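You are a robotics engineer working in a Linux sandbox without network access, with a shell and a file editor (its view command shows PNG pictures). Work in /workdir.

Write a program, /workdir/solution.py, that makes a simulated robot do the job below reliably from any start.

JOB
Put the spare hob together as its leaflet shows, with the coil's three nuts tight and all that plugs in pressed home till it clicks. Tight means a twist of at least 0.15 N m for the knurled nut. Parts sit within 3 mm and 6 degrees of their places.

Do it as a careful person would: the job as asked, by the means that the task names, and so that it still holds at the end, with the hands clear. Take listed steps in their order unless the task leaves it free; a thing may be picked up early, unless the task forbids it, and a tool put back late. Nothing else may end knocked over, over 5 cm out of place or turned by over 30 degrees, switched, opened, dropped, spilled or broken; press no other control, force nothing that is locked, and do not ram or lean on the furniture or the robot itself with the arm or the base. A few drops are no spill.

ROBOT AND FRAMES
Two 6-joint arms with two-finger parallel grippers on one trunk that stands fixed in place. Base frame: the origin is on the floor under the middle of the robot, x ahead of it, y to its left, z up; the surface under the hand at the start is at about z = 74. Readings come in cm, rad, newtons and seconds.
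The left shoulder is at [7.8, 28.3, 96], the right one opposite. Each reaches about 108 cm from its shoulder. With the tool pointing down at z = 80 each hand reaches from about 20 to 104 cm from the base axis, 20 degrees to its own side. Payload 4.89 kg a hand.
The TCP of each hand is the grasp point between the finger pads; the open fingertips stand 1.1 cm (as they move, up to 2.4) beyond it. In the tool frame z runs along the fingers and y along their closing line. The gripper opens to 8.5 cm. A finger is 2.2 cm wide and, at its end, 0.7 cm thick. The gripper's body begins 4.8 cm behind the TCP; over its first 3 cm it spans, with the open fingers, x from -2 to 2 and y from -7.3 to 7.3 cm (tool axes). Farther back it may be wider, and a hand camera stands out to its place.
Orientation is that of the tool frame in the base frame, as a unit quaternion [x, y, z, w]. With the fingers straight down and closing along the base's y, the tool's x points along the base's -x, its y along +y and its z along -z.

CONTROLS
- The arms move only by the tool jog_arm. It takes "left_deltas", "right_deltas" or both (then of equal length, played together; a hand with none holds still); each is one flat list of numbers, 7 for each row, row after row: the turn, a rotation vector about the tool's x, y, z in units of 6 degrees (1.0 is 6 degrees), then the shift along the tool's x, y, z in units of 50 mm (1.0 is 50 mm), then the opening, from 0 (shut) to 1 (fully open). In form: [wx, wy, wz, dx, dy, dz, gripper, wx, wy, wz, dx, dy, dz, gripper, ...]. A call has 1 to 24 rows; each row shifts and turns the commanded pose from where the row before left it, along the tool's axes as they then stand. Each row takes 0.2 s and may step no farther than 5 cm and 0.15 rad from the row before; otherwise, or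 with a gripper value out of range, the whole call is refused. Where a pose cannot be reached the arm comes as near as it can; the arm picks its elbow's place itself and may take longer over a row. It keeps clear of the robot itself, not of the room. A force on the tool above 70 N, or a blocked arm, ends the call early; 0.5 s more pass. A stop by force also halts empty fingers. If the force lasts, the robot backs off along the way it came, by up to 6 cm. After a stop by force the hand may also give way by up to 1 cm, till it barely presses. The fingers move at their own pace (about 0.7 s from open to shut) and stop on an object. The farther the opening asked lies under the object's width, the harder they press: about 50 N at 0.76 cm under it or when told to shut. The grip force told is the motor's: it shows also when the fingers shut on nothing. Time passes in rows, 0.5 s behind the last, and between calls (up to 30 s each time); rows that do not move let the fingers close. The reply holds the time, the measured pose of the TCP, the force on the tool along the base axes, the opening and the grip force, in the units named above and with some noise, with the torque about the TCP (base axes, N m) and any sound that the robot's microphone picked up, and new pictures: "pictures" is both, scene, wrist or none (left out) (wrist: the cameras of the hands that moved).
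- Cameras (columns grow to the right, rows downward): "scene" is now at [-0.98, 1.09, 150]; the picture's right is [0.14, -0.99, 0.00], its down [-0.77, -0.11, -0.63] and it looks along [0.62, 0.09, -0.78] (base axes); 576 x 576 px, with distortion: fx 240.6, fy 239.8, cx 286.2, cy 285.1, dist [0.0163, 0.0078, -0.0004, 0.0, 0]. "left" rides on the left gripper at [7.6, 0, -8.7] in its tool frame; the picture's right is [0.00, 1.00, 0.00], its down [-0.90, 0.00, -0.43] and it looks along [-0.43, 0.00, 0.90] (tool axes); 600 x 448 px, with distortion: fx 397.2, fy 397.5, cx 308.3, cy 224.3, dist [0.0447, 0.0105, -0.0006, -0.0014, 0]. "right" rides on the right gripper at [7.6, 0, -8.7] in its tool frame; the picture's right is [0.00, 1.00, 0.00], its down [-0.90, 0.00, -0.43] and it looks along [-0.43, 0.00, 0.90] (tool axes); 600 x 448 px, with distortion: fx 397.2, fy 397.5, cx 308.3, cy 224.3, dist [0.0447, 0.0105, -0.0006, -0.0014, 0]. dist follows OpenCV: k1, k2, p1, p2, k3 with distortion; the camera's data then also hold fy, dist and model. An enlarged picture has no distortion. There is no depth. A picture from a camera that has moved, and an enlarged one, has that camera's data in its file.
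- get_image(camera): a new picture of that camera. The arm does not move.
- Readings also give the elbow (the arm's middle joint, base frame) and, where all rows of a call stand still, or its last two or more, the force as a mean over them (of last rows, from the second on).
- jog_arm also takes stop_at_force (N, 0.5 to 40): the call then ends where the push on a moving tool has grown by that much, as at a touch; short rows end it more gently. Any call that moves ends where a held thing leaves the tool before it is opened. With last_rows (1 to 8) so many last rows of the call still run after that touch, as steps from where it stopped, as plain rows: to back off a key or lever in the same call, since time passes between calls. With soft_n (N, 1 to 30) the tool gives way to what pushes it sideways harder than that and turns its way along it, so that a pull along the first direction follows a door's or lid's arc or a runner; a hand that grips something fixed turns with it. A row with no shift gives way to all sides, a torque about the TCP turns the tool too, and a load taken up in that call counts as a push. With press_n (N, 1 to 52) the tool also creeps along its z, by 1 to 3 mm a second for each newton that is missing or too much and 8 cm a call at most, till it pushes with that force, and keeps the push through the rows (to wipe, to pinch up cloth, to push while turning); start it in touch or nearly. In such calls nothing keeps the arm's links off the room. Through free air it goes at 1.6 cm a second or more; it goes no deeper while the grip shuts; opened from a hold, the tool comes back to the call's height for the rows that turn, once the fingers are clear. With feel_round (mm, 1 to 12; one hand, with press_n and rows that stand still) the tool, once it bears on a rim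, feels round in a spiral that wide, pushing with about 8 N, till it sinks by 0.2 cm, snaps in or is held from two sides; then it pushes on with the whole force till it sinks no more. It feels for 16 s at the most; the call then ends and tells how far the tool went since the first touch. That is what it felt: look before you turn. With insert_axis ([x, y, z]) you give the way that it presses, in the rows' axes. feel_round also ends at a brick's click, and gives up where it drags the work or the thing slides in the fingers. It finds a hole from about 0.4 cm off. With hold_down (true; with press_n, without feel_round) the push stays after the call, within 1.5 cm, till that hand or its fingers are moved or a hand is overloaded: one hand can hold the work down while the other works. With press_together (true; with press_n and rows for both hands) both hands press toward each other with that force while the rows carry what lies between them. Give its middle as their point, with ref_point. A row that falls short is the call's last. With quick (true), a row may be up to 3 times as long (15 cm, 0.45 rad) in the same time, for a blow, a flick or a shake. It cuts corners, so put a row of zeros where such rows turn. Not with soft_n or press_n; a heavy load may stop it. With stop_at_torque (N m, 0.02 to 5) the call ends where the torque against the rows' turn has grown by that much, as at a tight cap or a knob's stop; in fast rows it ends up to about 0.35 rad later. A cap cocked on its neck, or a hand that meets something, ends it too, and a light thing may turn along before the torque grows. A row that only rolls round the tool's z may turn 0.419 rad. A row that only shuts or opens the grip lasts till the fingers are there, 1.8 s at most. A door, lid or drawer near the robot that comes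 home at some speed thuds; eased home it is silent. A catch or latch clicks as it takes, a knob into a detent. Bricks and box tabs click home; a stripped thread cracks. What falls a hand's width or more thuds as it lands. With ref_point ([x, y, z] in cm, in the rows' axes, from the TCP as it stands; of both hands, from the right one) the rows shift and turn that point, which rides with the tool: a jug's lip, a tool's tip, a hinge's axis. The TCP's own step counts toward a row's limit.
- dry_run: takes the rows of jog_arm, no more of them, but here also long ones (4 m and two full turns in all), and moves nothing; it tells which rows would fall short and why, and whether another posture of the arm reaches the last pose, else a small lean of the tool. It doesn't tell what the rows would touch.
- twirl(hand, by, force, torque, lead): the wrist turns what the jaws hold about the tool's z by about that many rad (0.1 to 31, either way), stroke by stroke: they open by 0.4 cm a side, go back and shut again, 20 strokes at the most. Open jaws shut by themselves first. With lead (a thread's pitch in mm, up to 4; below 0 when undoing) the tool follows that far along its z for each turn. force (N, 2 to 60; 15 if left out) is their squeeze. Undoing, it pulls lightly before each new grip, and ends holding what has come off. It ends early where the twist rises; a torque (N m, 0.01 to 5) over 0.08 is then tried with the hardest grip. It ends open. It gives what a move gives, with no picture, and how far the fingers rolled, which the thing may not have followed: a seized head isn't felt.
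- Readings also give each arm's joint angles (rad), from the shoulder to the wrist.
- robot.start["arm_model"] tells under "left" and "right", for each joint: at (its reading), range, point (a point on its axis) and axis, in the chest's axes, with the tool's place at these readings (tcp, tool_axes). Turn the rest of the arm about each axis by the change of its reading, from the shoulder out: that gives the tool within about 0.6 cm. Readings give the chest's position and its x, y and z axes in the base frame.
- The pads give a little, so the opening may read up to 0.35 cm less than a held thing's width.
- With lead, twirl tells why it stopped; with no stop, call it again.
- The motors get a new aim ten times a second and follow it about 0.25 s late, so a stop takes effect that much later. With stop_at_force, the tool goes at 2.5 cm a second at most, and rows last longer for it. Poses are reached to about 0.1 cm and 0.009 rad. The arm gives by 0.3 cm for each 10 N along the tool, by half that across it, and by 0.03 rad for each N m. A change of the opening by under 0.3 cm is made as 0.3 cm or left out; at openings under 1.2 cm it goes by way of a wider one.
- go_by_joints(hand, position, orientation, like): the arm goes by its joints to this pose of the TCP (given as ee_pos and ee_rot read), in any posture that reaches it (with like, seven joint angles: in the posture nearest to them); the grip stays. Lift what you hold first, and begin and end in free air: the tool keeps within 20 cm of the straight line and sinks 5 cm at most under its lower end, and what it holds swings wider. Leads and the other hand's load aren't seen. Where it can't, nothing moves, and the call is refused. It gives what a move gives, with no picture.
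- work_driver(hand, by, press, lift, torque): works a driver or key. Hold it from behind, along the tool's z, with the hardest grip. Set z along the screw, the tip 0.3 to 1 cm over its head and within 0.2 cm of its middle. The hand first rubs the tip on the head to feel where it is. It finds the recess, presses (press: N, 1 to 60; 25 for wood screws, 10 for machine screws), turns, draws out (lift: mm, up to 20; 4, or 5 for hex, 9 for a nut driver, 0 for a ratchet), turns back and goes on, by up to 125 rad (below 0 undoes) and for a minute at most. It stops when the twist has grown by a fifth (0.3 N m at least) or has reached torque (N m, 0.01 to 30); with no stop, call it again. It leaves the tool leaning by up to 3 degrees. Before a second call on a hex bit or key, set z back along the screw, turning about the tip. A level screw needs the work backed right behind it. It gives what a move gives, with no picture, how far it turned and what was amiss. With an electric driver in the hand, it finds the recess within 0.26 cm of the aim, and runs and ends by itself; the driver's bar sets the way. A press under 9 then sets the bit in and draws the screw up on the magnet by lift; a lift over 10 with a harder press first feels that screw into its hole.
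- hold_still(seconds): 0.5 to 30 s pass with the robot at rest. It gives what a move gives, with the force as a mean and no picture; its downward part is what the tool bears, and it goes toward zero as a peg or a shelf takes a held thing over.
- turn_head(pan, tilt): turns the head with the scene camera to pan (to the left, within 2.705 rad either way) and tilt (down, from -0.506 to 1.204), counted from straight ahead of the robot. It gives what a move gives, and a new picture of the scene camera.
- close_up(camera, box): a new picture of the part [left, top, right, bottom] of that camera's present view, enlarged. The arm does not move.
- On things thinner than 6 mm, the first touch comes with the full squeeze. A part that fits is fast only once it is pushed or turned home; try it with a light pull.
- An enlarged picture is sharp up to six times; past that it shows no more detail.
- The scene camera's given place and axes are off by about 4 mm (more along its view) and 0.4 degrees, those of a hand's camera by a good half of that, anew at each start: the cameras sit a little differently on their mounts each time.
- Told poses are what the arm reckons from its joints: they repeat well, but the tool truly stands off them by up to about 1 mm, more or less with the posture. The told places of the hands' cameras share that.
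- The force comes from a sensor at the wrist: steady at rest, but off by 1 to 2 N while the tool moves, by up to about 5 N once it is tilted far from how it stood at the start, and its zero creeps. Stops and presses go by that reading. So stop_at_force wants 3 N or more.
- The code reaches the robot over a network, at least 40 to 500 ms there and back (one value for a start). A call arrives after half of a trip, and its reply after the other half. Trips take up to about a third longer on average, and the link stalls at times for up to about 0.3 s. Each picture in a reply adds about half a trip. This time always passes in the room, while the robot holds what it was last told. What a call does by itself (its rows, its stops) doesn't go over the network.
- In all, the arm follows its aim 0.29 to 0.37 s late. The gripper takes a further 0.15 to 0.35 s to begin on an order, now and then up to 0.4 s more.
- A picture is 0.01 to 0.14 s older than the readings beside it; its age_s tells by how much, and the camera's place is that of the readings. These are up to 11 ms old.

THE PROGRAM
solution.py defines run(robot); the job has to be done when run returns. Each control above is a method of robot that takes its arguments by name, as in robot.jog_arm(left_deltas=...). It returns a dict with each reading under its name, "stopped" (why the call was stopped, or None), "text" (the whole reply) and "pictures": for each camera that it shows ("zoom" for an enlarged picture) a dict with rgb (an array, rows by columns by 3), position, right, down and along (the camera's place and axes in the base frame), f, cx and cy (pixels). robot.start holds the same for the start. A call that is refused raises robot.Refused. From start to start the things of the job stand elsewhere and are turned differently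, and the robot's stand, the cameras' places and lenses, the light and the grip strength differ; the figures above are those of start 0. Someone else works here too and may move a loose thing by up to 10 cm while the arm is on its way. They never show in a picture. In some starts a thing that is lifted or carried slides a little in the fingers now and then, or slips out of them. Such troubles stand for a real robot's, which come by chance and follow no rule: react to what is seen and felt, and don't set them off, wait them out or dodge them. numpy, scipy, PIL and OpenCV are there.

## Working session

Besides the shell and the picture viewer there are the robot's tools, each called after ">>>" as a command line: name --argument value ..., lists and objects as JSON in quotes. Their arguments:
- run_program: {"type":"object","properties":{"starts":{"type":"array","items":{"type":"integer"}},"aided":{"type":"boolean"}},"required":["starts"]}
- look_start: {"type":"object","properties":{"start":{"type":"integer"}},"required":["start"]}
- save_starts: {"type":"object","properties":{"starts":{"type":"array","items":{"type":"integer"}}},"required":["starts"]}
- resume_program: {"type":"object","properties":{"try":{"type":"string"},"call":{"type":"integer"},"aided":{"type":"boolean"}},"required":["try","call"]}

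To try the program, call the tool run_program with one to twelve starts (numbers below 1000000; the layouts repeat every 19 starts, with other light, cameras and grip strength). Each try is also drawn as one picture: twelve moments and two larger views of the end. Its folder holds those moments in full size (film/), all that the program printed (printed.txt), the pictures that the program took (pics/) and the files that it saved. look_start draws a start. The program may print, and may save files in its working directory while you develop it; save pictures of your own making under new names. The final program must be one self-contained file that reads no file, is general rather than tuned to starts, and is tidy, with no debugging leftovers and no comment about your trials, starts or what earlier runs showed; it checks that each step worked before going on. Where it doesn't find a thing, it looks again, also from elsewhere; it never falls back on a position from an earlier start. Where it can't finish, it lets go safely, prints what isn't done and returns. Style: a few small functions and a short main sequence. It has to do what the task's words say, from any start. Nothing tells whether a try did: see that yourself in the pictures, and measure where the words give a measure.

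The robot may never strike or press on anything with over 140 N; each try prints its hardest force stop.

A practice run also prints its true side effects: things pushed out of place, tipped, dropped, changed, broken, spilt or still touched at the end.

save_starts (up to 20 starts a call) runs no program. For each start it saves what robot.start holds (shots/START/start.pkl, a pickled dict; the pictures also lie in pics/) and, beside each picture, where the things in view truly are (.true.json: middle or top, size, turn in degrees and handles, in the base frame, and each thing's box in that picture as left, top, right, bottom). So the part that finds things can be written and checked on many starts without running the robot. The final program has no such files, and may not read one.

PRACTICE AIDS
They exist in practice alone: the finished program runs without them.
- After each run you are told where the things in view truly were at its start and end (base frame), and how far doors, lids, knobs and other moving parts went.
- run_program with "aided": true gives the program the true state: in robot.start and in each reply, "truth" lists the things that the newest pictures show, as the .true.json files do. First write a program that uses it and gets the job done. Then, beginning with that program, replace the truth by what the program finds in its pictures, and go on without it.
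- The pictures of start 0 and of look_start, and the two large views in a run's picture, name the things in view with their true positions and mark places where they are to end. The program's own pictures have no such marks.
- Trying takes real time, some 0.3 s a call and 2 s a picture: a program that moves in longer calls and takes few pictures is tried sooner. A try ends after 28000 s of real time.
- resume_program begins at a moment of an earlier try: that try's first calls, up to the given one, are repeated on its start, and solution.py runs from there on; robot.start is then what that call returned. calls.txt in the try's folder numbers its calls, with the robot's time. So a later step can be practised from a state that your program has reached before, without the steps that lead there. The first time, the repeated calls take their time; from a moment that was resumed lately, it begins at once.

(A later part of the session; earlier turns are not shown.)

```bash
cd /workdir && cat src/10_geometry.py src/20_vision.py
```

```text
import collections
import contextlib
import copy
import functools
import itertools
import re

import cv2
import numpy as np
from scipy.optimize import least_squares
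from scipy.spatial import cKDTree
from scipy.spatial.transform import Rotation

# Lengths are in cm and angles in degrees. A pose is a 4 x 4 matrix.
X, Y, Z = np.eye(3)
CUBE = np.array([[i, j, k] for i in (-1, 1) for j in (-1, 1) for k in (-1, 1)])


class Trouble(Exception):
    """A step did not work."""


class Slip(Trouble):
    """A held thing has left the fingers."""


# ---------------------------------------------------------------- poses

def shift(x=0.0, y=0.0, z=0.0):
    pose = np.eye(4)
    pose[:3, 3] = x, y, z
    return pose


def turn(vector):
    pose = np.eye(4)
    pose[:3, :3] = Rotation.from_rotvec(np.radians(vector)).as_matrix()
    return pose


def turn_of(pose):
    return np.degrees(Rotation.from_matrix(pose[:3, :3]).as_rotvec())


def flat(x, y, z, yaw=0.0):
    return shift(x, y, z) @ turn(Z * yaw)


def tilt_of(pose):
    """How far a pose's z axis is from the vertical, up or down."""
    return np.degrees(np.arccos(min(abs(pose[2, 2]), 1)))


def yaw_of(pose):
    """Heading of a pose, taken from its y axis."""
    return np.degrees(np.arctan2(-pose[0, 1], pose[1, 1]))


def nudged(pose, step):
    """The pose shifted by step[:3] and turned about its origin by step[3:], in outer axes."""
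    return shift(*(pose[:3, 3] + step[:3])) @ turn(step[3:]) @ shift(*-pose[:3, 3]) @ pose


def alike(one, other):
    return norm(one[:3, 3] - other[:3, 3]) < 0.6 and abs(one[:3, :3] - other[:3, :3]).max() < 0.1


def apply(pose, points):
    return np.asarray(points, float) @ pose[:3, :3].T + pose[:3, 3]


def wrapped(angle, period=360.0):
    return (angle + period / 2) % period - period / 2


inv = np.linalg.inv
norm = np.linalg.norm


# ---------------------------------------------------------------- shapes

def box(x, y, bottom, top, length, width):
    """A solid: the axis it is round about (none), its middle and its half sizes."""
    return None, np.array([x, y, (bottom + top) / 2]), np.array([length, width, top - bottom]) / 2


def rod(x, y, bottom, top, diameter):
    return 2, np.array([x, y, (bottom + top) / 2]), np.array([diameter, diameter, top - bottom]) / 2


def lying_rod(x, z, length, diameter):
    return 0, np.array([x, 0, z]), np.array([length, diameter, diameter]) / 2


def ends_of(solid, pitch):
    """Points and tangents round both end faces of a solid."""
    axis, middle, half = solid
    roll = 0 if axis is None else axis + 1
    a, b, c = np.roll(half, -roll)
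    rims = np.vstack([rectangle(0, 0, z, 2 * a, 2 * b, pitch) if axis is None else circle(0, 0, z, 2 * a, pitch)
                      for z in (-c, c)])
    return np.c_[np.roll(rims[:, :3], roll, 1) + middle, np.roll(rims[:, 3:], roll, 1)]


def segment(a, b, pitch):
    """Points and tangents along a straight edge, without its ends."""
    count = max(2, round(norm(b - a) / pitch))
    points = a + (b - a) * ((np.arange(count) + 0.5) / count)[:, None]
    return np.c_[points, np.tile((b - a) / norm(b - a), (count, 1))]


def circle(x, y, z, diameter, pitch=0.1):
    angle = np.linspace(0, 2 * np.pi, max(12, round(np.pi * diameter / pitch)), endpoint=False)
    c, s = np.cos(angle), np.sin(angle)
    return np.c_[x + c * diameter / 2, y + s * diameter / 2, z + 0 * c, -s, c, 0 * c]


def rectangle(x, y, z, length, width, pitch=0.2):
    corners = np.array([[1, 1, 0], [-1, 1, 0], [-1, -1, 0], [1, -1, 0]]) * [length / 2, width / 2, 0] + [x, y, z]
    return np.vstack([segment(corners[i - 1], corners[i], pitch) for i in range(4)])


def skin(solids, pitch):
    """Points all over the surfaces of some solids."""
    points = []
    for axis, middle, half in solids:
        grid = np.stack(np.meshgrid(*(np.linspace(-1, 1, int(2 * size / pitch) + 2) for size in half)), -1)
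        grid = grid[abs(grid).max(3) == 1]
        if axis is not None:
            across = grid * (1 - np.eye(3)[axis])
            grid += across * (abs(across).max(1) / (norm(across, axis=1) + 1e-9) - 1)[:, None]
        points.append(middle + grid * half)
    return np.vstack(points)


def blocked(points, eye, solids):
    """Which points have a solid between them and the eye."""
    way = eye - points + 1e-9
    hit = np.zeros(len(points), bool)
    for axis, middle, half in solids:
        start, half = points - middle, half - 0.015
        one, other = (-half - start) / way, (half - start) / way
        near, far = np.minimum(one, other).max(1), np.maximum(one, other).min(1)
        if axis is not None:
            cross = 1 - np.eye(3)[axis]
            a, b, c = way ** 2 @ cross, (way * start) @ cross, start ** 2 @ cross - half[axis - 1] ** 2
            root = np.sqrt(np.maximum(b * b - a * c, 0))
            near, far = np.maximum(near, (-b - root) / a), np.minimum(far, (-b + root) / a)
        hit |= (near < far) & (far > 0)
    return hit


class Shape:
    """Boxes and rods, with further edges (marks) and thin bright lines drawn on them.

    The plain solids hide what is behind them, but their own edges are not looked for.
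    """

    def __init__(self, solids=(), marks=(), lines=(), plain=(), pitch=0.12):
        self.solids, self.pitch = list(solids) + list(plain), pitch
        self.rods = [solid for solid in solids if solid[0] is not None]
        self.lines = np.vstack([np.zeros((0, 6)), *lines])
        uprights = [segment(middle + half * [i, j, -1], middle + half * [i, j, 1], pitch)
                    for axis, middle, half in solids if axis is None for i in (-1, 1) for j in (-1, 1)]
        self.edges = np.vstack([*marks, *(ends_of(solid, pitch) for solid in solids), *uprights])
        self.hulls = [apply(shift(*middle), half * CUBE) if axis is None else ends_of((axis, middle, half), 1.0)[:, :3]
                      for axis, middle, half in self.solids]
        self.middle = (self.edges[:, :3].min(0) + self.edges[:, :3].max(0)) / 2
        self.radius = norm(self.edges[:, :3] - self.middle, axis=1).max()

    def skin(self):
        return skin(self.solids, 0.6 + self.radius / 40)

    def outline(self, eye):
        """Points, tangents and is-a-line flags of the edges that an eye (in the shape's axes) sees."""
        edges = [self.lines, self.edges]
        for axis, middle, half in self.rods:
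            along, radius = np.eye(3)[axis], half[axis - 1]
            away = (eye - middle) * (1 - along)
            share = radius / max(norm(away), 1e-6)
            for side in (-1, 1) if share < 0.8 else ():
                rim = middle + share * (share * away + side * np.sqrt(1 - share ** 2) * np.cross(along, away))
                edges.append(segment(rim - half * along, rim + half * along, self.pitch))
        edges = np.vstack(edges)
        seen = ~blocked(edges[:, :3], eye, self.solids)
        return edges[seen, :3], edges[seen, 3:], (np.arange(len(edges)) < len(self.lines))[seen]


class Group:
    """Shapes in fixed poses that hide one another. It serves as one shape, of the size of the first."""

    def __init__(self, members):
        self.members = members
        self.middle, self.radius = members[0][1].middle, members[0][1].radius

    def outline(self, eye):
        parts = [(pose, *shape.outline(apply(inv(pose), eye))) for pose, shape in self.members]
        edges = np.vstack([np.c_[apply(pose, points), tangents @ pose[:3, :3].T, is_line]
                           for pose, points, tangents, is_line in parts])
        for pose, shape in self.members:
            edges = edges[~blocked(apply(inv(pose), edges[:, :3]), apply(inv(pose), eye), shape.solids)]
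        return edges[:, :3], edges[:, 3:6], edges[:, 6] > 0


# ---------------------------------------------------------------- fitting shapes to pictures

class View:
    """An undistorted picture, its camera's pose and the solids that stand in its way."""

    def __init__(self, picture, mount=np.eye(4), screens=()):
        axes = np.array([picture["right"], picture["down"], picture["along"]]).T
        self.told = shift(*picture["position"])
        self.told[:3, :3] = Rotation.from_matrix(axes).as_matrix()
        self.pose = self.told @ mount
        self.f, self.centre = picture["f"], np.array([picture["cx"], picture["cy"]])
        self.rgb = picture["rgb"].astype(np.float32)
        self.size = np.array(self.rgb.shape[1::-1])
        self.screens = list(screens)
        self.blurs = {}

    @property
    def eye(self):
        return self.pose[:3, 3]

    def within(self, frame):
        """The same view in the axes of another frame."""
        other = copy.copy(self)
        other.pose = inv(frame) @ self.pose
        other.screens = [(inv(frame) @ pose, solids) for pose, solids in self.screens]
        return other

    def project(self, points):
        local = apply(inv(self.pose), points)
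        return self.centre + self.f * local[..., :2] / np.maximum(local[..., 2:], 1e-3)

    def ground(self, pixels, z):
        """Where the rays through these pixels meet the level z."""
        flat_rays = (np.asarray(pixels, float) - self.centre) / self.f
        rays = np.concatenate([flat_rays, np.ones_like(flat_rays[..., :1])], -1) @ self.pose[:3, :3].T
        return self.eye + rays * (z - self.eye[2]) / rays[..., 2:]

    def scale(self, point):
        """Pixels per cm at a point."""
        return self.f / max(apply(inv(self.pose), point)[2], 1.0)

    def shows(self, points, margin=3):
        pixels = self.project(points)
        seen = ((pixels > margin) & (pixels < self.size - 1 - margin)).all(1)
        for pose, solids in self.screens:
            seen &= ~blocked(apply(inv(pose), points), apply(inv(pose), self.eye), solids)
        return seen

    def tones(self, blur):
        """The picture on a scale that weighs dark and light edges alike."""
        blur = round(2 ** (round(2 * np.log2(blur)) / 2), 2)
        if blur not in self.blurs:
            self.blurs[blur] = cv2.GaussianBlur(np.log(self.rgb + 0.25 * np.median(self.rgb) + 5), (0, 0), blur)
        return self.blurs[blur]

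    def outline(self, shape, pose):
        """The visible edge points of a shape, with their pixels, normals there and line flags."""
        points, tangents, is_line = shape.outline(apply(inv(pose), self.eye))
        seen = self.shows(apply(pose, points))
        points, tangents, is_line = points[seen], tangents[seen], is_line[seen]
        pixels = self.project(apply(pose, points))
        along = self.project(apply(pose, points + 0.01 * tangents)) - pixels
        return points, pixels, along[:, ::-1] * [-1, 1] / (norm(along, axis=1)[:, None] + 1e-9), is_line


def sample(image, pixels):
    pixels = pixels.astype(np.float32)
    return cv2.remap(image, pixels[..., 0], pixels[..., 1], cv2.INTER_LINEAR, borderMode=cv2.BORDER_REPLICATE)


def match(view, shape, pose, reach):
    """For each visible edge point: the nearby edge in the picture, its normal and its strength (0 to 1)."""
    points, pixels, normals, is_line = view.outline(shape, pose)
    if len(points) == 0:
        return points, pixels, normals, np.zeros(0)
    scale = view.scale(apply(pose, points.mean(0)))
    step = max(reach * scale / 8, 0.5)
    offsets = np.arange(-10, 11) * step
    blur = max(0.7 * step, 0.8, 0.012 * scale)
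    spots = pixels[:, None] + normals[:, None] * offsets[:, None]
    along = (normals[:, ::-1] * [-1, 1])[:, None] * 1.5 * blur
    tones = sum(sample(view.tones(blur), spots + side * along) for side in (-1, 0, 1)) / 3
    response = norm(tones[:, 2:] - tones[:, :-2], axis=2) * blur / step
    if is_line.any():
        wide = max(blur, 0.035 * scale)
        across = normals[is_line, None] * 2 * wide
        mid, left, right = (sample(view.tones(wide), spots[is_line, 1:-1] + side * across).sum(2) for side in (0, -1, 1))
        response[is_line] = np.maximum(2 * mid - left - right - 0.5 * abs(left - right), 0) / 3
    peaks = (response[:, 1:-1] >= response[:, :-2]) & (response[:, 1:-1] > response[:, 2:])
    worth = peaks * np.sqrt(response[:, 1:-1]) * np.exp(-0.5 * (np.arange(-8, 9) / 6) ** 2)
    best, rows = worth.argmax(1) + 1, np.arange(len(points))
    before, top, after = (response[rows, best + k] for k in (-1, 0, 1))
    fine = np.clip(0.5 * (before - after) / np.minimum(before - 2 * top + after, -1e-9), -0.5, 0.5)
    strength = np.clip((top - 0.02) / 0.1, 0, 1) * (worth.max(1) > 0)
    return points, pixels + normals * ((best - 9 + fine) * step)[:, None], normals, strength


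def misfit(view, pose, found):
    """How far (cm) each matched edge lies from where the pose puts it."""
    points, pixels, normals, _ = found
    placed = apply(pose, points)
    return ((view.project(placed) - pixels) * normals).sum(1) / view.scale(placed.mean(0))


def score_of(found):
    return found[1]


ON_TABLE = np.array([3, 3, 0, 0, 0, 30.0])
ANY_WAY = np.array([1, 1, 1, 15, 15, 15.0])


def fit(views, shape, pose, slack=ON_TABLE, reaches=(0.4, 0.3, 0.2, 0.12, 0.07, 0.05)):
    """Refine a pose on the edges in some views. Slack says how far each of its six values may be off.

    Returns the pose and the share of the shape's edges that was found in place.
    """
    free, moved = np.flatnonzero(slack), np.zeros(6)
    for reach in reaches:
        matches = [(view, match(view, shape, nudged(pose, moved), reach)) for view in views]
        matches = [(view, found) for view, found in matches if len(found[0]) > 8]
        if not matches:
            return pose, 0.0
        strength = np.concatenate([found[3] for _, found in matches])

        def errors(step):
            return np.concatenate([misfit(view, nudged(pose, step), found) for view, found in matches])

        for _ in range(3):
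            error = errors(moved)
            slopes = np.array([errors(moved + 0.01 * np.eye(6)[k]) - error for k in free]).T / 0.01
            weighted = slopes.T * strength / (1 + (3 * error / reach) ** 2) ** 2 / 0.06 ** 2
            prior = 1 / slack[free] ** 2
            moved[free] -= np.linalg.solve(weighted @ slopes + np.diag(prior), weighted @ error + prior * moved[free])
    near = max(0.04, 1.0 / min(view.scale(pose[:3, 3]) for view, _ in matches))
    return nudged(pose, moved), float(np.mean(strength * np.exp(-0.5 * (errors(moved) / near) ** 2)))


def edge_maps(view, grids, step):
    """For eight directions, how clearly a picture shows an edge at each point of some level grids."""
    tones = view.tones(max(0.8, 0.7 * step * view.scale(grids.mean((0, 1, 2)))))
    slopes = np.stack(np.gradient([sample(tones, view.project(grid)) for grid in grids], axis=(1, 2)), -1)
    across = np.array([norm(slopes @ np.float32([np.cos(a), np.sin(a)]), axis=3) for a in np.arange(8) * np.pi / 8])
    return np.clip((across - np.roll(across, 4, 0)) / 0.08, 0, 1) ** 0.7


def search(views, shape, poses, radius, step=0.12, lifts=(0,)):
    """Slide each pose by up to radius in x and y, and by the lifts, to where its edges lie best on the pictures'.

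    Returns these poses with their scores, the best first.
    """
    centre, span = apply(poses[0], shape.middle), int(radius / step)
    margin, wide = int(1.3 * shape.radius / step) + 8, 2 * span + 1
    axis = np.arange(-span - margin, span + margin + 1) * step
    grids = np.stack(np.broadcast_arrays(axis[:, None], axis, np.reshape(lifts, (-1, 1, 1))), -1) + centre
    maps, found = [edge_maps(view, grids, step) for view in views], []
    for pose in poses:
        votes, count = np.zeros((len(lifts), wide, wide), np.float32), 0
        for view, evidence in zip(views, maps):
            _, pixels, normals, _ = view.outline(shape, pose)
            pixels, normals = (part[::len(part) * len(views) // 200 + 1] for part in (pixels, normals))
            spots = view.ground(pixels, centre[2])
            along = view.ground(pixels + normals[:, ::-1] * [1, -1], centre[2]) - spots
            facing = np.round(np.arctan2(along[:, 0], -along[:, 1]) * 8 / np.pi).astype(int) % 8
            for k, (i, j) in zip(facing, np.clip(np.round((spots - centre)[:, :2] / step).astype(int) + margin, 0, 2 * margin)):
                votes += evidence[k, :, i:i + wide, j:j + wide]
            count += len(spots)
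        level, i, j = np.unravel_index(votes.argmax(), votes.shape)
        found.append((shift((i - span) * step, (j - span) * step, lifts[level]) @ pose, votes.max() / count if count > 8 else 0))
    return sorted(found, key=score_of, reverse=True)
```

```bash
cd /workdir && cat src/40_room.py src/50_plan.py
```

```text
# ---------------------------------------------------------------- the table and what lies on it

CELL = 0.2
SURE = 0.75
CORNER = np.array([0.0, -80.0])
CELLS = np.moveaxis(np.mgrid[:650, :900], 0, -1) * CELL + CORNER


def disc(radius):
    return cv2.getStructuringElement(cv2.MORPH_ELLIPSE, (2 * round(radius) + 1,) * 2)


def cells_of(points):
    i, j = np.round((points[..., :2] - CORNER) / CELL).astype(int).T
    return np.clip(i, 0, len(CELLS) - 1), np.clip(j, 0, len(CELLS[0]) - 1)


def distances(mask):
    """For each cell of a mask, how far (cm) it is from the nearest cell outside it."""
    return CELL * cv2.distanceTransform(np.uint8(mask), cv2.DIST_L2, 5)


def paint(image, points, value):
    """Fill the outline round some points, given as column and row."""
    cv2.fillConvexPoly(image, cv2.convexHull(np.round(points * 8).astype(np.int32)), value, shift=3)


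def colour_masks(view):
    """Where a picture shows the bare table, the tints against it, and where things of each colour are."""
    slope = np.sqrt(sum(part ** 2 for part in np.gradient(view.tones(1.4), axis=(0, 1))).sum(2))
    smooth = cv2.morphologyEx(np.uint8(slope < 0.04), cv2.MORPH_OPEN, np.ones((5, 5)))

    def brightest(mask):
        labels = cv2.connectedComponents(np.uint8(mask), connectivity=4)[1]
        return labels == 1 + np.bincount(labels.ravel(), (view.rgb.min(2) ** 2).ravel(), 2)[1:].argmax()

    logs = np.log((cv2.GaussianBlur(view.rgb, (0, 0), 1.2) + 2) / (np.median(view.rgb[brightest(smooth)], 0) + 2))
    light, warmth = logs.mean(2), logs[..., 0] - logs[..., 2]
    hue = norm(logs - light[..., None], axis=2)
    plain = (smooth > 0) & (hue < 0.11) & (light > -0.6)
    return brightest(plain), np.dstack([light, -np.diff(logs)]), {
        "blue": warmth < -0.5, "warm": warmth > 0.5, "dark": (light < -0.5) & (hue < 0.25), "pale": ~plain}


def patches(view, mask, tints, level):
    """The middle, the width (cm) and the tint of each patch of a mask."""
    mask = cv2.morphologyEx(np.uint8(mask), cv2.MORPH_OPEN, np.ones((3, 3)))
    for outline in cv2.findContours(mask, cv2.RETR_LIST, cv2.CHAIN_APPROX_SIMPLE)[0]:
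        pixel, radius = cv2.minEnclosingCircle(outline)
        if cv2.contourArea(outline, True) < -20:
            middle = view.ground(pixel, level + 0.9)
            inside = cv2.drawContours(np.zeros_like(mask), [outline], 0, 1, cv2.FILLED) & mask
            yield middle, 2 * radius / view.scale(middle), np.median(tints[inside > 0], 0)


def silhouette(view, hulls, margin):
    """Where a picture shows some solids, with a margin (cm) round them."""
    mask = np.zeros(view.rgb.shape[:2], np.uint8)
    for hull in hulls:
        paint(mask, np.clip(view.project(hull), -3000, 3000), 1)
    return cv2.dilate(mask, disc(min(margin * view.scale(hulls[0][0]), 30))) > 0


def locate(views, kind, rests, point, radius):
    """The pose in which a part of this kind, lying near a point in one of these ways, best fits some pictures."""
    shape, best = kind.shape, (shift(*point), 0.0)
    step = max(0.1, shape.radius / 30, radius / 40)
    for rest in rests:
        upright = rest[2, 2] > 0.99
        yaws = np.arange(0, (kind.period if upright else 360) or 1, min(15, 100 * step / shape.radius))
        centred = shift(*-apply(rest, shape.middle)[:2]) @ rest
        pose, score = search(views, shape, [flat(*point[:2], 0, yaw) @ centred for yaw in yaws], radius, step)[0]
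        if shape.radius > 8 and score > 0.25:
            middle = apply(pose, shape.middle)
            yaws = yaw_of(pose) + np.add.outer([0, 90, 120, 180, 240, 270], np.arange(-3, 3.1)).ravel()
            pose, score = search(views, shape, [flat(*middle[:2], 0, yaw) @ centred for yaw in yaws], 2.0, 0.15)[0]
        if score > 0.4:
            best = max(best, fit(views, shape, pose), key=score_of)
    return best


def wrong_way_up(view, kind, pose):
    """Whether the end of a part that a picture shows has holes where it should have none, or the reverse."""
    (spacing, hole), height = HOLES[kind], 2 * kind.shape.middle[2]
    eye = apply(inv(pose), view.eye)
    tones, end = view.tones(max(0.8, 0.025 * view.scale(pose[:3, 3]))).mean(2), height * (eye[2] > height / 2)
    rings = [[np.median(sample(tones, view.project(apply(pose, circle(side * spacing / 2, 0, end, size)[None, :, :3]))))
              for size in (1.85 * hole, hole / 2)] for side in (-1, 1)]
    darker = np.mean([outer - inner for outer, inner in rings])
    log("holes", kind.name, end, darker, eye)
    return abs(eye[2] - end) > 0.15 * norm(eye) and (darker > 0.12) == (end > 0)


def attitudes(kind, carried):
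    """How a dropped part may be turned: a large one much as it was carried, a small one in any way."""
    if kind in LARGE:
        return [turn(vector) @ turn(Z * yaw_of(carried)) for vector in itertools.product(range(-18, 19, 6), repeat=3)]
    most = {NUT: 180, SINK: 180, CONTROL: 120, FUSE: 30}.get(kind, 90)
    return [turn(Z * yaw) @ turn(X * tilt) @ turn(Z * roll) for tilt in range(0, most + 1, 15)
            for yaw in np.linspace(0, 360, max(1, round(24 * np.sin(np.radians(tilt)))), endpoint=False)
            for roll in range(0, kind.period or 1, 15)]


def levelled(kind, pose):
    """The same pose of a round part, turned about its axis so that the line across it is level."""
    if kind is FUSE:
        return pose @ shift(*kind.shape.middle) @ turn(X * -np.degrees(np.arctan2(*pose[2, 1:3]))) @ shift(*-kind.shape.middle)
    return pose if kind.period else pose @ turn(Z * -np.degrees(np.arctan2(*pose[2, :2])))


class Thing:
    def __init__(self, kind, pose, score=1.0):
        self.kind, self.pose, self.score = kind, pose, score
        self.seat = None

    @property
    def middle(self):
        return apply(self.pose, self.kind.shape.middle)

    @property
    def credit(self):
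        return self.score + 0.05 * np.log(self.kind.shape.radius)

    def settle(self, seat):
        """Count it as part of the hob from now on, with this pose in the base's axes."""
        self.seat, self.score = seat, 1.0

    def hulls(self):
        """Points round each of its solids."""
        return [apply(self.pose, hull) for hull in self.kind.shape.hulls]

    def covers(self, point):
        """Whether its outline, seen from above, takes in a point."""
        outline = cv2.convexHull(np.float32(np.vstack(self.hulls())[:, :2]))
        return cv2.pointPolygonTest(outline, tuple(point[:2]), False) > 0

    def sits_in(self, pose):
        """Whether it lies in a pose, as far as that can be told for such a part."""
        tipped = norm(np.cross(self.pose[:3, 2], pose[:3, 2])) > 0.08 or self.pose[2, 2] < 0
        turned = self.kind.period and abs(wrapped(yaw_of(self.pose) - yaw_of(pose), self.kind.period)) > 4
        return norm(self.middle - apply(pose, self.kind.shape.middle)) < 0.3 and not tipped and not turned

    def weigh(self, view, tints):
        """Lower its score for what is hidden of it in a picture, and to nothing if the colour there is wrong."""
        share = view.shows(apply(self.pose, self.kind.shape.edges[:, :3])).mean()
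        shown = tints[silhouette(view, self.hulls(), 0) & ~np.isnan(tints[..., 0])]
        self.score *= min(1, 0.55 + 0.6 * share) if len(shown) and self.kind.matches(np.median(shown, 0)) else 0
        return self


class Room:
    """The table as far as it has been seen, the wall to its left and the things found on it."""

    def __init__(self):
        self.level, self.wall, self.front = 74.0, 55.0, 30.0
        self.bare = np.zeros(CELLS.shape[:2], bool)
        self.known = self.bare.copy()
        self.things, self.shunned, self.dropped = [], [], set()
        self.counts = {kind: 1 for kind in SMALL + LARGE} | {CAPACITOR: 2, SPACER: 3, NUT: 3, FUSE: 0}

    def on_table(self, view, mask):
        """A mask of a picture, laid out on the table's cells."""
        points = np.dstack([CELLS, np.full(self.bare.shape, self.level)])
        pixels = view.project(points)
        inside = ((pixels >= 0) & (pixels <= view.size - 1)).all(2) & (norm(points - view.eye, axis=2) < 70)
        return inside & (sample(np.float32(mask), pixels) > 0.5)

    def note(self, view, bare):
        """Add the bare table that a picture shows."""
        self.bare |= self.on_table(view, bare)
        rows, columns = self.bare.sum(1), np.flatnonzero(self.bare.sum(0) > 25)
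        if len(columns):
            self.front = CELLS[np.argmax(rows[6:] - rows[:-6]) + 3, 0, 0]
            runs = np.split(columns, np.flatnonzero(np.diff(columns) > 1) + 1)
            self.wall = CELLS[0, runs[np.argmax([run[0] < 600 and run[-1] for run in runs])][-1], 1] + 0.3

    def near_table(self, point):
        i, j = cells_of(point)
        return self.front + 1 < point[0] and point[1] < self.wall and self.bare[i - 20:i + 20, j - 20:j + 20].any()

    def inspect(self, hand):
        """Take a picture from where the hand is, and add the things in it that are not known yet."""
        view = hand.look()
        bare, tints, colours = colour_masks(view)
        hidden = silhouette(view, [apply(hand.pose, hull) for hull in Shape(fingers(hand.gap)).hulls], 0.15)
        tints[hidden] = np.nan
        self.note(view, bare)
        self.things = [thing for thing in self.things if thing.seat is not None or not view.shows(thing.middle[None])[0]
                       or bare[silhouette(view, thing.hulls(), 0)].mean() < 0.7]
        for kind in filter(self.lacks, LARGE):
            point = view.ground(view.size * [0.5, 0.4], self.level + kind.shape.middle[2])
            self.add(Thing(kind, *locate([view], kind, [shift(z=self.level)], point, 20)).weigh(view, tints))
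        for colour, mask in colours.items():
            for middle, width, tint in patches(view, mask & ~hidden, tints, self.level):
                kinds = [kind for kind in filter(self.lacks, SMALL) if colour in kind.colours
                         and kind.size[0] < width < kind.size[1] and kind.matches(tint, 1.3)]
                if kinds and self.near_table(middle) and not self.explains(view, middle):
                    self.add(max((thing.weigh(view, tints) for thing in self.guesses(hand, kinds, middle)),
                                 key=lambda thing: thing.credit))
        for thing in filter(lambda thing: thing.score > 0.68, self.things):
            self.known |= self.on_table(view, silhouette(view, thing.hulls(), 1.0))

    def lacks(self, kind, least=SURE):
        return sum(thing.kind is kind and thing.score > least for thing in self.things) < self.counts[kind]

    def explains(self, view, point):
        column, row = np.clip(view.project(point), 0, view.size - 1).astype(int)
        return any(thing.score > SURE and norm(thing.middle[:2] - point[:2]) < thing.kind.shape.radius + 8
                   and silhouette(view, thing.hulls(), 0.4)[row, column] for thing in self.things)

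    def guesses(self, hand, kinds, middle):
        """Enlarge a patch and fit each of these kinds to it."""
        for large in {kind is CONTROL for kind in kinds}:
            group = [kind for kind in kinds if (kind is CONTROL) == large]
            reach = max(kind.shape.radius for kind in group) + 1 + 2 * large
            view = hand.look(middle + reach * np.vstack([np.eye(3), -np.eye(3)]) * [1, 1, 0.3])
            for kind in group:
                rests = [shift(z=self.level) @ rest for rest in kind.rests(None if kind in self.dropped else kind.laid)]
                yield Thing(kind, *locate([view], kind, rests, middle, 4.5 if large else 1.3))

    def add(self, thing):
        """Take a thing in, unless one that fits better is in its place."""
        if thing.score > 0.6:
            rivals = [other for other in self.things if other.covers(thing.middle) or thing.covers(other.middle)
                      or other.kind is thing.kind in LARGE]
            if all(thing.credit > other.credit for other in rivals):
                self.things = [other for other in self.things if other not in rivals] + [thing]

    def screens(self, point, without=()):
        """The solids that may hide something near a point."""
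        return [(thing.pose, thing.kind.shape.solids) for thing in self.things if thing not in without
                and thing.kind not in (BASE, CRADLE) and norm(thing.middle - point) < 18]

    def hob(self):
        """The base with all that has been put on it, as one kind of thing."""
        parts = sorted((thing for thing in self.things if thing.seat is not None), key=lambda thing: thing.kind is not BASE)
        return Kind("hob", Group([(thing.seat, thing.kind.shape) for thing in parts]), None, period=360)

    def novelties(self, views, base):
        """The places on the circuit board where these pictures show something that is neither board nor a known part."""
        x, y = np.mgrid[-12.4:9.3:0.1, -8.9:9:0.1]
        points, odd = apply(base.pose, np.dstack([x, y, 0 * x + BOARD + 0.05])), 0
        sockets = np.any([(abs(x - u) < length / 2) & (abs(y - v) < width / 2) for u, v, length, width in SOCKETS], 0)
        for view in views:
            tints = sample(np.float32(colour_masks(view)[1]), view.project(points))
            view.screens += [(thing.pose, thing.kind.shape.solids) for thing in self.things]
            shown = cv2.erode(np.uint8(view.shows(points.reshape(-1, 3)).reshape(x.shape) & ~sockets), disc(2))
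            odd = odd + cv2.morphologyEx(shown & (tints[..., 1] > -0.25), cv2.MORPH_OPEN, disc(2))
        odd = cv2.GaussianBlur(np.float32(odd), (0, 0), 7, borderType=cv2.BORDER_CONSTANT)
        peaks = (odd == cv2.dilate(odd, disc(25))) & (odd > 0.35 * len(views))
        log("novel", [(*p[:2].round(1).tolist(), round(float(o), 2)) for p, o in zip(points[peaks], odd[peaks])])
        return points[peaks][np.argsort(-odd[peaks])[:3]]

    def leads(self, views, kind, carried, point, reach):
        """The poses of a dropped part near a point, borne by other things, that these pictures support best."""
        shape, heights, found, leads = kind.rough, np.float32(self.heights()), [], []
        turns = [attitude @ shift(*-shape.middle) for attitude in attitudes(kind, carried)]
        top = min(heights[norm(CELLS - point[:2], axis=2) < reach + shape.radius].max(), self.level + 6)
        for z in np.arange(self.level + 1.8, top + shape.middle[2] + 1.2, 2.1):
            found += search(views, shape, [shift(*point[:2], z) @ pose for pose in turns], reach,
                            np.clip(shape.radius / 15, 0.12, 0.3), np.arange(-0.9, 1, 0.3))
        under, beside = cv2.erode(heights, disc(1)), cv2.dilate(heights, disc(3))

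        def possible(pose):
            points = apply(pose, shape.skin)
            borne = (points[:, 2] < beside[cells_of(points)] + 0.6).any()
            return borne and (kind is COVER or (points[:, 2] < under[cells_of(points)] - 0.5).mean() < 0.12)

        for pose, _ in sorted(found, key=score_of, reverse=True):
            if sum(norm(apply(other - pose, shape.middle)) < 1 for other in leads) < 12 and possible(pose):
                leads.append(pose)
        return filter(possible, (fit(views, shape, lead, ANY_WAY)[0] for lead in leads[:30]))

    def spot(self, views, kind, carried, point, reach):
        """The best fits of a part that fell on the base near a point. Lying flat on the board is the likeliest."""
        fits = [fit(views, kind.shape, lead, ANY_WAY, (0.12, 0.07, 0.05))
                for lead in self.leads(views, kind, carried, point, reach)]
        if kind not in LARGE:
            pose, score = locate(views, kind, [shift(z=self.level + BOARD) @ rest for rest in kind.rests()], point, reach)
            fits.append((pose, 1.1 * score))
        log("spotted", [(round(float(s), 2), *apply(p, kind.shape.middle).round(1).tolist(), round(p[2, 2], 1).item()) for p, s in fits[-1:] + sorted(fits, key=score_of, reverse=True)[:6:2]])
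        things = [Thing(kind, levelled(kind, pose), score) for pose, score in fits if score > 0.5]
        return [thing for thing in things
                if all(norm(other.middle - thing.middle) > 0.9 for other in self.things if other.seat is not None)]

    def heights(self, without=()):
        """How high things stand on each cell. Whatever is not known is taken to be the higher the wider it is."""
        free = cv2.morphologyEx(np.uint8(self.bare | self.known), cv2.MORPH_CLOSE, disc(4))
        free = cv2.morphologyEx(free, cv2.MORPH_OPEN, disc(7)) | (CELLS[..., 0] < self.front + 2)
        clutter = (1 - free) * np.minimum(1.5 + 2 * distances(1 - free), 30) + 200 * (CELLS[..., 1] > self.wall)
        tops = np.zeros_like(clutter, np.float32)
        hulls = [hull for thing in self.things if thing not in without for hull in thing.hulls()]
        for hull in sorted(hulls, key=lambda points: points[:, 2].max()):
            paint(tops, (hull[:, 1::-1] - CORNER[::-1]) / CELL, hull[:, 2].max() - self.level)
        return self.level + np.maximum(tops, clutter)


# ---------------------------------------------------------------- planning

BALL = np.array([way for way in itertools.product((-1, 0, 1), repeat=3) if any(way)], float)
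BALL /= norm(BALL, axis=1)[:, None]
PARKS = {1: flat(34, 38, 108) @ DOWN, -1: flat(34, -45, 108) @ DOWN}
LEEWAYS = [(0.6, 0.5), (0.35, 0.15), (0.25, 0), (0.15, -0.1)]


def above(heights, points):
    return (points[:, 2] > heights[cells_of(points)]).all()


def clear(heights, hand, tool, points, spare=1.2):
    """Whether the arm reaches a tool pose with its wrist and these points (in the tool's axes) in free air."""
    arm = posture(hand.sign, tool)
    if not arm:
        return False
    apart = norm((np.vstack([arm[0], tool[:3, 3]]) - PARKS[-hand.sign][:3, 3])[:, :2], axis=1).min()
    wrist = (arm[0][:, None] + (6.3 + spare) * BALL).reshape(-1, 3)
    return abs(arm[1]) < 169 and apart > 20 + 4 * spare and above(heights, wrist) and above(heights, apply(tool, points))


def hover(tool):
    """From where a hand looks at a thing before it takes it."""
    return shift(z=2) @ tool @ shift(z=-3)


def dragged_through(start, end):
    """Poses of a thing that slides over the table."""
    step = np.r_[end[:3, 3] - start[:3, 3], turn_of(end @ inv(start))]
    count = int(max(norm(step[:3]) / 0.6, norm(step[3:]) / 2.5)) + 1
    return [nudged(start, step * share) for share in np.arange(1, count + 1) / count]


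Move = collections.namedtuple("Move", "hand thing grip width play target use")


class Planner:
    """Finds how to bring one thing to a goal: in one move, or by way of free spots on the table."""

    def __init__(self, room, hands, thing, without=()):
        self.room, self.hands, self.thing = room, hands, thing
        self.heights = room.heights([thing, *without])
        self.taken = (self.heights > room.level + 0.1) | (CELLS[..., 0] < room.front + 4)
        self.space = distances(~self.taken)
        self.tried = {}

    def fits(self, hand, tool, width, leeway):
        key = (hand.sign, tool.tobytes(), width, leeway)
        if key not in self.tried:
            arm = posture(hand.sign, shift(z=5) @ tool)
            self.tried[key] = bool(arm and abs(arm[1]) < 160 and not any(alike(tool, other) for other in self.room.shunned)
                                   and clear(self.heights, hand, tool, hand_points(width, *leeway), 0.4 + 1.6 * leeway[1]))
        return self.tried[key]

    def on_base(self, pose):
        return self.thing.kind is not CRADLE and self.thing.kind.bottom(pose) > self.room.level + 0.5

    def grips(self, start, end, least):
        """Tool poses in the thing's axes, with the fingertips off the table in both poses; the plainest first."""
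        kind, found = self.thing.kind, []
        floors = ((start, kind.bottom(start)), (end, self.room.level))
        for tips, width, use in HOLDS[kind] + (off_middle(kind) if self.on_base(start) else []):
            if use >= least and max(pose[2] @ tips[:, 2] for pose in (start, end)) < -0.47:
                for pose, floor in floors:
                    lowest = apply(pose @ tips, CUBE * [1.1, width / 2 + 0.8, 0])[:, 2].min()
                    tips = inv(pose) @ shift(z=max(0, floor + 0.17 - lowest)) @ pose @ tips
                tilt = max(tilt_of(pose @ tips) for pose in (start, end))
                cost = round(tilt) + (40, 5, 0)[use] + abs(yaw_of(start @ tips)) / 100
                found.append((cost, tips @ shift(z=-fingertip(width)), width, use))
        return [entry[1:] for entry in sorted(found, key=lambda entry: entry[0])]

    def moves(self, start, targets, seating):
        """Single moves from a pose to any of some targets, which all rest in the same way."""
        grips = self.grips(start, targets[0], SEAT if seating else DRAG)
        for leeway, hand, (grip, width, use) in itertools.product(LEEWAYS[:3 + self.on_base(start)], self.hands, grips):
            if not all(self.fits(hand, tool, width, leeway) for tool in (start @ grip, hover(start @ grip))):
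                continue
            for target in sorted(targets, key=lambda pose: abs(yaw_of(pose @ grip))) if seating else targets:
                if self.fits(hand, target @ grip, width, leeway) and (use > DRAG or all(
                        self.has_room(pose, 0) and self.fits(hand, pose @ grip, width, leeway)
                        for pose in dragged_through(start, target))):
                    yield Move(hand, self.thing, grip, width, leeway[0], target, SEAT if seating else min(use, CARRY))

    def hooked(self):
        """A short pull on the cover, with the open fingers behind its ridge."""
        start = self.thing.pose
        for hand, tips, side in itertools.product(self.hands, HOOKS, (0, -0.8, 0.8)):
            grip, target = tips @ shift(z=-fingertip(WIDE)), start @ shift(-2.4, side)
            if self.has_room(target, 0) and self.fits(hand, start @ grip, WIDE, (0, 0.15)):
                return Move(hand, self.thing, grip, WIDE, 0, target, DRAG)
        return None

    def has_room(self, pose, margin):
        return (self.space[cells_of(apply(pose, self.thing.kind.shape.skin))] > margin).all()

    def spots(self, rest, avoid=None):
        """Poses on free parts of the table: near where it is for the cover, before the robot for a smaller thing."""
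        shape, large = self.thing.kind.shape, self.thing.kind is COVER
        points, space = CELLS[::10, ::10].reshape(-1, 2), self.space[::10, ::10].ravel()
        near = self.thing.middle[:2] if large else [max(self.room.front + 14, 50), 8]
        cost = norm(points - near, axis=1) - (0.5 if large else 3) * np.minimum(space, shape.radius + 9)
        centred, chosen, poses = shift(*-apply(rest, shape.middle)[:2], self.room.level) @ rest, [], []
        for index in np.argsort(cost):
            point = points[index]
            if space[index] > 0.7 * shape.radius and (large or all(norm(point - other) > 10 for other in chosen)):
                turned = [flat(*point, 0, yaw) @ centred for yaw in range(0, 360, 15 if large else 45)]
                turned = [pose for pose in turned if self.has_room(pose, 1.0) and (avoid is None or norm(
                    (apply(pose, shape.skin) - avoid.middle)[:, :2], axis=1).min() > avoid.kind.shape.radius + 7)]
                poses += sorted(turned, key=lambda pose: norm(turn_of(pose @ inv(self.thing.pose))))
                chosen += [point] * bool(turned)
                if len(chosen) == (20 if large else 3):
                    break
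        return poses

    def route(self, goals, seating):
        """The first of the fewest moves that bring the thing to one of the goals, or None."""
        kind, start = self.thing.kind, self.thing.pose
        rests = [] if kind in (BASE, CRADLE) else [UPRIGHT] if start[2, 2] > 0.7 else kind.rests()
        stages, known = [self.spots(rest) for rest in rests], {}

        def first_move(pose, depth):
            if (id(pose), depth) not in known:
                moves = self.moves(pose, goals, seating) if depth == 0 else (
                    move for spots in stages[:depth ** 2] if spots for move in self.moves(pose, spots, False)
                    if first_move(move.target, depth - 1))
                known[id(pose), depth] = next(moves, None)
            return known[id(pose), depth]

        return next(filter(None, (first_move(start, depth) for depth in range(4) if goals)), None)


def plan(room, hands, thing, goals, seating, waiting=()):
    """The next move toward a goal. It may be one that takes a neighbour out of the way."""
    outline = cKDTree(apply(thing.pose, thing.kind.shape.skin)[:, :2])
    loose = sorted((other for other in room.things if other.seat is None and other not in (thing, *waiting)
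                    and other.kind not in (BASE, CRADLE)),
                   key=lambda other: outline.query(apply(other.pose, other.kind.shape.skin)[:, :2])[0].min())
    for count in range(min(len(loose), 4) + 1):
        planner = Planner(room, hands, thing, loose[:count])
        move = planner.route(goals, seating) or thing.kind is COVER and planner.hooked()
        if move and count:
            spots = Planner(room, hands, loose[count - 1]).spots(UPRIGHT, thing)
            return plan(room, hands, loose[count - 1], spots, False, (thing, *waiting))
        if move:
            return move
    raise Trouble(f"the hands cannot get the {thing.kind.name} to its place")


def seats(base, step):
    """The poses in which a step's part may go onto the base."""
    kind, x, y, height, yaw = step
    return [base @ flat(x, y, BOARD + height, yaw + more) for more in range(0, 360, kind.period or 30)]


def beyond_reach(base):
    """How much nearer the base has to come for the left hand to hold the cover over it."""
    x, y, _ = apply(base, [9.3, 0, 0])
    return x - 6 - np.sqrt(89.3 ** 2 - (y - 42) ** 2)


def nearer(base, cover):
    """A pose within reach for a base that stands too far off, with room beside it to turn the cover."""
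    gap = np.vstack(cover.hulls())[:, 1].min() - np.vstack(base.hulls())[:, 1].max()
    aside = shift(y=np.clip(gap - 5.5, -3, 0)) @ base.pose
    return [shift(-beyond_reach(aside) - 0.3) @ aside]
```

```bash
cd /workdir && ls runs | tr '\n' ' '; cat dev/lg.sh; for r in runs/023* runs/018* runs/022* runs/024* runs/025* runs/026*; do for f in $(find $r -name log.txt); do echo "=== $f"; awk '/MOVE.*fuse/{p=1} /MOVE.*spacer/{p=0} p' $f | grep -E "^(grip|gripped|held|aim|lowered|pushed|depth|felt|rubbed|seated|review|OFFSET|TROUBLE)" | cut -c1-110 | head -14; done; done 2>/dev/null | head -220
```

```text
002_start0 003_start0 004_start0 005_start0 006_start0 007_start0 007_start1 008_start0 008_start1 008_start10 008_start11 008_start2 008_start3 008_start4 008_start5 008_start6 008_start7 008_start8 008_start9 009_start10 009_start11 009_start12 009_start13 009_start14 009_start15 009_start16 009_start17 009_start18 009_start7 009_start8 009_start9 010_start11 011_start11 012_start11 013_start11 014_start11 015_start11 016_start0 016_start10 016_start12 016_start2 017_start0 018_start20 018_start22 018_start23 018_start24 018_start25 018_start26 018_start27 018_start28 019_start19 019_start37 020_start37 021_start32 021_start33 021_start34 021_start35 021_start36 021_start56 022_start32 022_start34 022_start35 022_start36 022_start56 023_start38 023_start39 023_start40 023_start41 023_start42 023_start43 023_start44 023_start45 024_start39 025_start39 026_start43 026_start44 # compact view of a log: lg.sh run [from-pattern] [grep -v pattern]
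awk -v p="${2:-.}" '$0~p{f=1} f' runs/$1*/log.txt | tr '\n' '|' | sed 's/|  \[s/ [s/g; s/  */ /g; s/\[ /[/g; s/ \]/]/g' | tr '|' '\n' | grep -Ev "${3:-^zzz}" | cut -c1-${4:-330}
=== runs/023_start38/log.txt
grip 0.03 0.65 0.64 45.20
gripped 0.88 [0.1  0.01] 0.00
held 0.71 0.08 [ 0.03 -0.05 -0.  ] [ 0.   -0.95  0.  ]
aim [-0.03  0.02] [-0.1   0.06 -0.11]
lowered 0.32 [-1.1, 1.1, 1.8] True
pushed 12 78.78 True
depth [ 0.05 -0.02 -0.04] [-0.2, -0.26, -0.13]
seated True -0.04
=== runs/023_start39/log.txt
grip -0.06 0.63 0.64 53.30
gripped 0.46 [-0.   -0.02] 0.00
held 0.87 0.07 [ 0.01 -0.03  0.04] [0.   0.92 0.  ]
aim [-0.09  0.02] [ 0.18 -0.12  0.09]
lowered 0.36 [0.7, 0.4, 1.6] True
pushed 12 78.95 False
pushed 24 78.67 True
depth [ 0.03 -0.05 -0.07] [-0.17, 0.01, 0.02]
seated True -0.07
=== runs/023_start40/log.txt
grip -0.02 0.65 0.64 53.70
gripped 0.70 [ 0.05 -0.03] 0.00
held 0.76 0.28 [-0.08  0.03 -0.25] [0.   0.47 0.  ]
aim [0.01 0.03] [ 0.04 -0.08 -0.06]
lowered 0.55 [1.2, 0.2, 0.5] True
pushed 12 78.98 False
pushed 24 78.76 True
depth [0.01 0.01 0.16] [0.09, 0.18, -0.1]
seated True 0.16
=== runs/023_start41/log.txt
grip 0.02 0.65 0.64 16.50
gripped 0.79 [ 0.09 -0.02] 0.00
held 0.91 0.04 [ 0.01 -0.02  0.02] [0.   0.35 0.  ]
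aim [-0.03 -0.04] [0.16 0.39 0.38]
lowered 0.33 [0.9, 0.9, 1.2] True
pushed 12 78.67 True
depth [ 0.06 -0.08 -0.14] [-0.21, 0.08, 0.06]
seated True -0.14
=== runs/023_start42/log.txt
grip 0.04 0.65 0.64 46.40
gripped 0.75 [-0.01 -0.04] 0.00
held 0.62 0.26 [-0.02 -0.02 -0.24] [-0.    0.73 -0.  ]
aim [-0.  0.] [0.01 0.08 0.06]
lowered 0.55 [-0.3, -0.4, -0.5] True
pushed 12 78.80 True
depth [-0.07 -0.03  0.18] [-0.03, -0.05, 0.03]
seated True 0.18
=== runs/023_start43/log.txt
grip 0.04 0.65 0.64 44.90
gripped 0.72 [-0.02 -0.03] 0.00
held 0.59 0.12 [ 0.11 -0.    0.05] [ 0.   -0.25 -0.  ]
aim [-0.03  0.01] [ 0.26 -0.41  0.02]
lowered 0.43 [0.8, 1.9, 1.6] True
pushed 12 79.20 False
pushed 24 79.01 False
pushed 38 79.00 False
pushed 50 78.58 False
depth [-0.03 -0.02 -0.24] [-0.27, 0.02, 0.05]
felt [-0.04 -0.04 -0.23]
lowered -0.17 [-0.4, 0.8, -1.1] False
pushed 12 78.64 False
pushed 24 78.63 False
=== runs/023_start44/log.txt
grip -0.02 0.65 0.64 47.00
gripped 0.86 [-0.01 -0.04] 0.00
held 0.92 0.26 [-0.01 -0.04 -0.25] [-0.   -0.06 -0.  ]
aim [0.01 0.04] [ 0.15 -0.21  0.05]
lowered 0.64 [-0.3, 1.1, -1.3] True
pushed 12 79.03 False
pushed 24 78.75 True
depth [0.02 0.02 0.21] [-0.37, 0.03, 0.0]
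seated True 0.21
=== runs/023_start45/log.txt
=== runs/018_start20/log.txt
grip -0.05 0.64 0.64 46.40
gripped 0.68 [-0.06 -0.03] 4.74
held 0.67 0.06 [0.04 0.03 0.02] [0.14 0.04 0.05]
aim [-0. -0.] [-0.08 -0.03  0.05]
lowered 0.45 [-1.5, 0.2, -0.3] True
pushed 12 79.01 False
pushed 24 78.70 True
depth [-0.09 -0.06 -0.03] [-0.14, -0.02, 0.1]
seated True -0.03
review 0.94 [-0.   -0.03] 0.00
=== runs/018_start22/log.txt
grip 0.05 0.65 0.64 16.80
gripped 0.91 [0.05 0.07] 0.12
held 0.97 0.13 [0.04 0.07 0.07] [ 0.06  0.71 -0.27]
aim [ 0.03 -0.  ] [ 0.26 -0.06  0.17]
lowered 0.43 [-0.5, 0.4, -0.1] True
pushed 12 78.60 False
pushed 24 78.58 False
pushed 38 78.57 False
pushed 50 78.50 False
depth [-0.02  0.18 -0.33] [-0.01, 0.0, 0.11]
seated False -0.33
review 0.86 [ 0.01 -0.16] -0.10
pushed 12 79.17 True
=== runs/018_start23/log.txt
grip -0.03 0.65 0.64 46.10
gripped 0.74 [ 0.01 -0.03] -1.07
held 0.71 0.18 [-0.01 -0.04 -0.15] [-0.8   0.66  0.42]
aim [ 0.04 -0.03] [ 0.   -0.13 -0.17]
lowered 0.48 [0.6, -0.6, -0.5] True
pushed 12 78.94 False
pushed 24 78.75 True
depth [0.01 0.01 0.11] [0.0, 0.07, -0.18]
seated True 0.11
review 0.93 [-0.02  0.07] 0.19
=== runs/018_start24/log.txt
=== runs/018_start25/log.txt
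=== runs/018_start26/log.txt
=== runs/018_start27/log.txt
grip 0.05 0.64 0.64 50.80
gripped 0.67 [ 0.01 -0.01] -0.57
held 0.77 0.10 [ 0.09  0.01 -0.02] [ 0.19  0.63 -0.11]
aim [-0.05  0.06] [ 0.26  0.03 -0.06]
lowered 0.32 [0.0, 0.4, 2.1] True
pushed 12 78.83 True
depth [ 0.05 -0.07  0.  ] [-0.08, -0.05, -0.02]
seated True 0.00
review 0.92 [ 0.01 -0.02] 0.14
=== runs/018_start28/log.txt
grip 0.03 0.64 0.64 42.70
gripped 0.68 [-0.02  0.05] 4.51
held 0.76 0.17 [0.11 0.04 0.07] [ 0.24  1.42 -0.03]
aim [0.03 0.04] [-0.13 -0.03  0.23]
lowered 0.37 [3.3, 0.1, -1.3] True
pushed 12 79.20 False
pushed 24 78.97 False
pushed 38 78.85 False
pushed 50 78.64 False
depth [ 0.1   0.02 -0.26] [-0.29, -0.02, 0.28]
seated False -0.26
review 0.81 [ 0.   -0.04] 0.42
pushed 12 79.61 False
pushed 24 79.60 False
=== runs/022_start32/log.txt
=== runs/022_start34/log.txt
=== runs/022_start35/log.txt
=== runs/022_start36/log.txt
=== runs/022_start56/log.txt
=== runs/026_start43/log.txt
grip 0.02 0.65 0.64 44.50
gripped 0.85 [-0.05 -0.01] 0.00
held 0.68 0.25 [-0.06  0.02 -0.23] [ 0.   -0.76  0.  ]
aim [-0.03  0.01] [0.02 0.01 0.2 ]
OFFSET 0.33
lowered 0.62 [0.2, 1.1, 0.9] True
pushed 12 79.20 False
pushed 24 79.03 False
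depth [-0.06  0.02  0.41] [-0.14, -0.02, 0.03]
rubbed 18 78.96 False
rubbed 30 78.95 False
felt [-0.02 -0.11  0.33]
lowered 0.33 [0.1, 0.7, 1.1] True
pushed 12 78.94 False
=== runs/026_start44/log.txt
grip -0.05 0.65 0.64 46.90
gripped 0.85 [-0.07 -0.05] 0.00
held 0.86 0.15 [ 0.11 -0.01 -0.09] [0.   0.22 0.  ]
aim [ 0.01 -0.02] [0.   0.   0.07]
OFFSET 0.33
lowered 0.43 [0.2, -0.7, 2.3] True
pushed 12 79.16 False
pushed 24 79.05 False
depth [-0.   -0.05  0.28] [0.0, 0.01, 0.01]
rubbed 18 78.95 False
rubbed 30 78.93 False
felt [-0.   -0.03  0.16]
lowered 0.16 [-0.5, -0.7, 1.0] False
pushed 12 78.93 False
```

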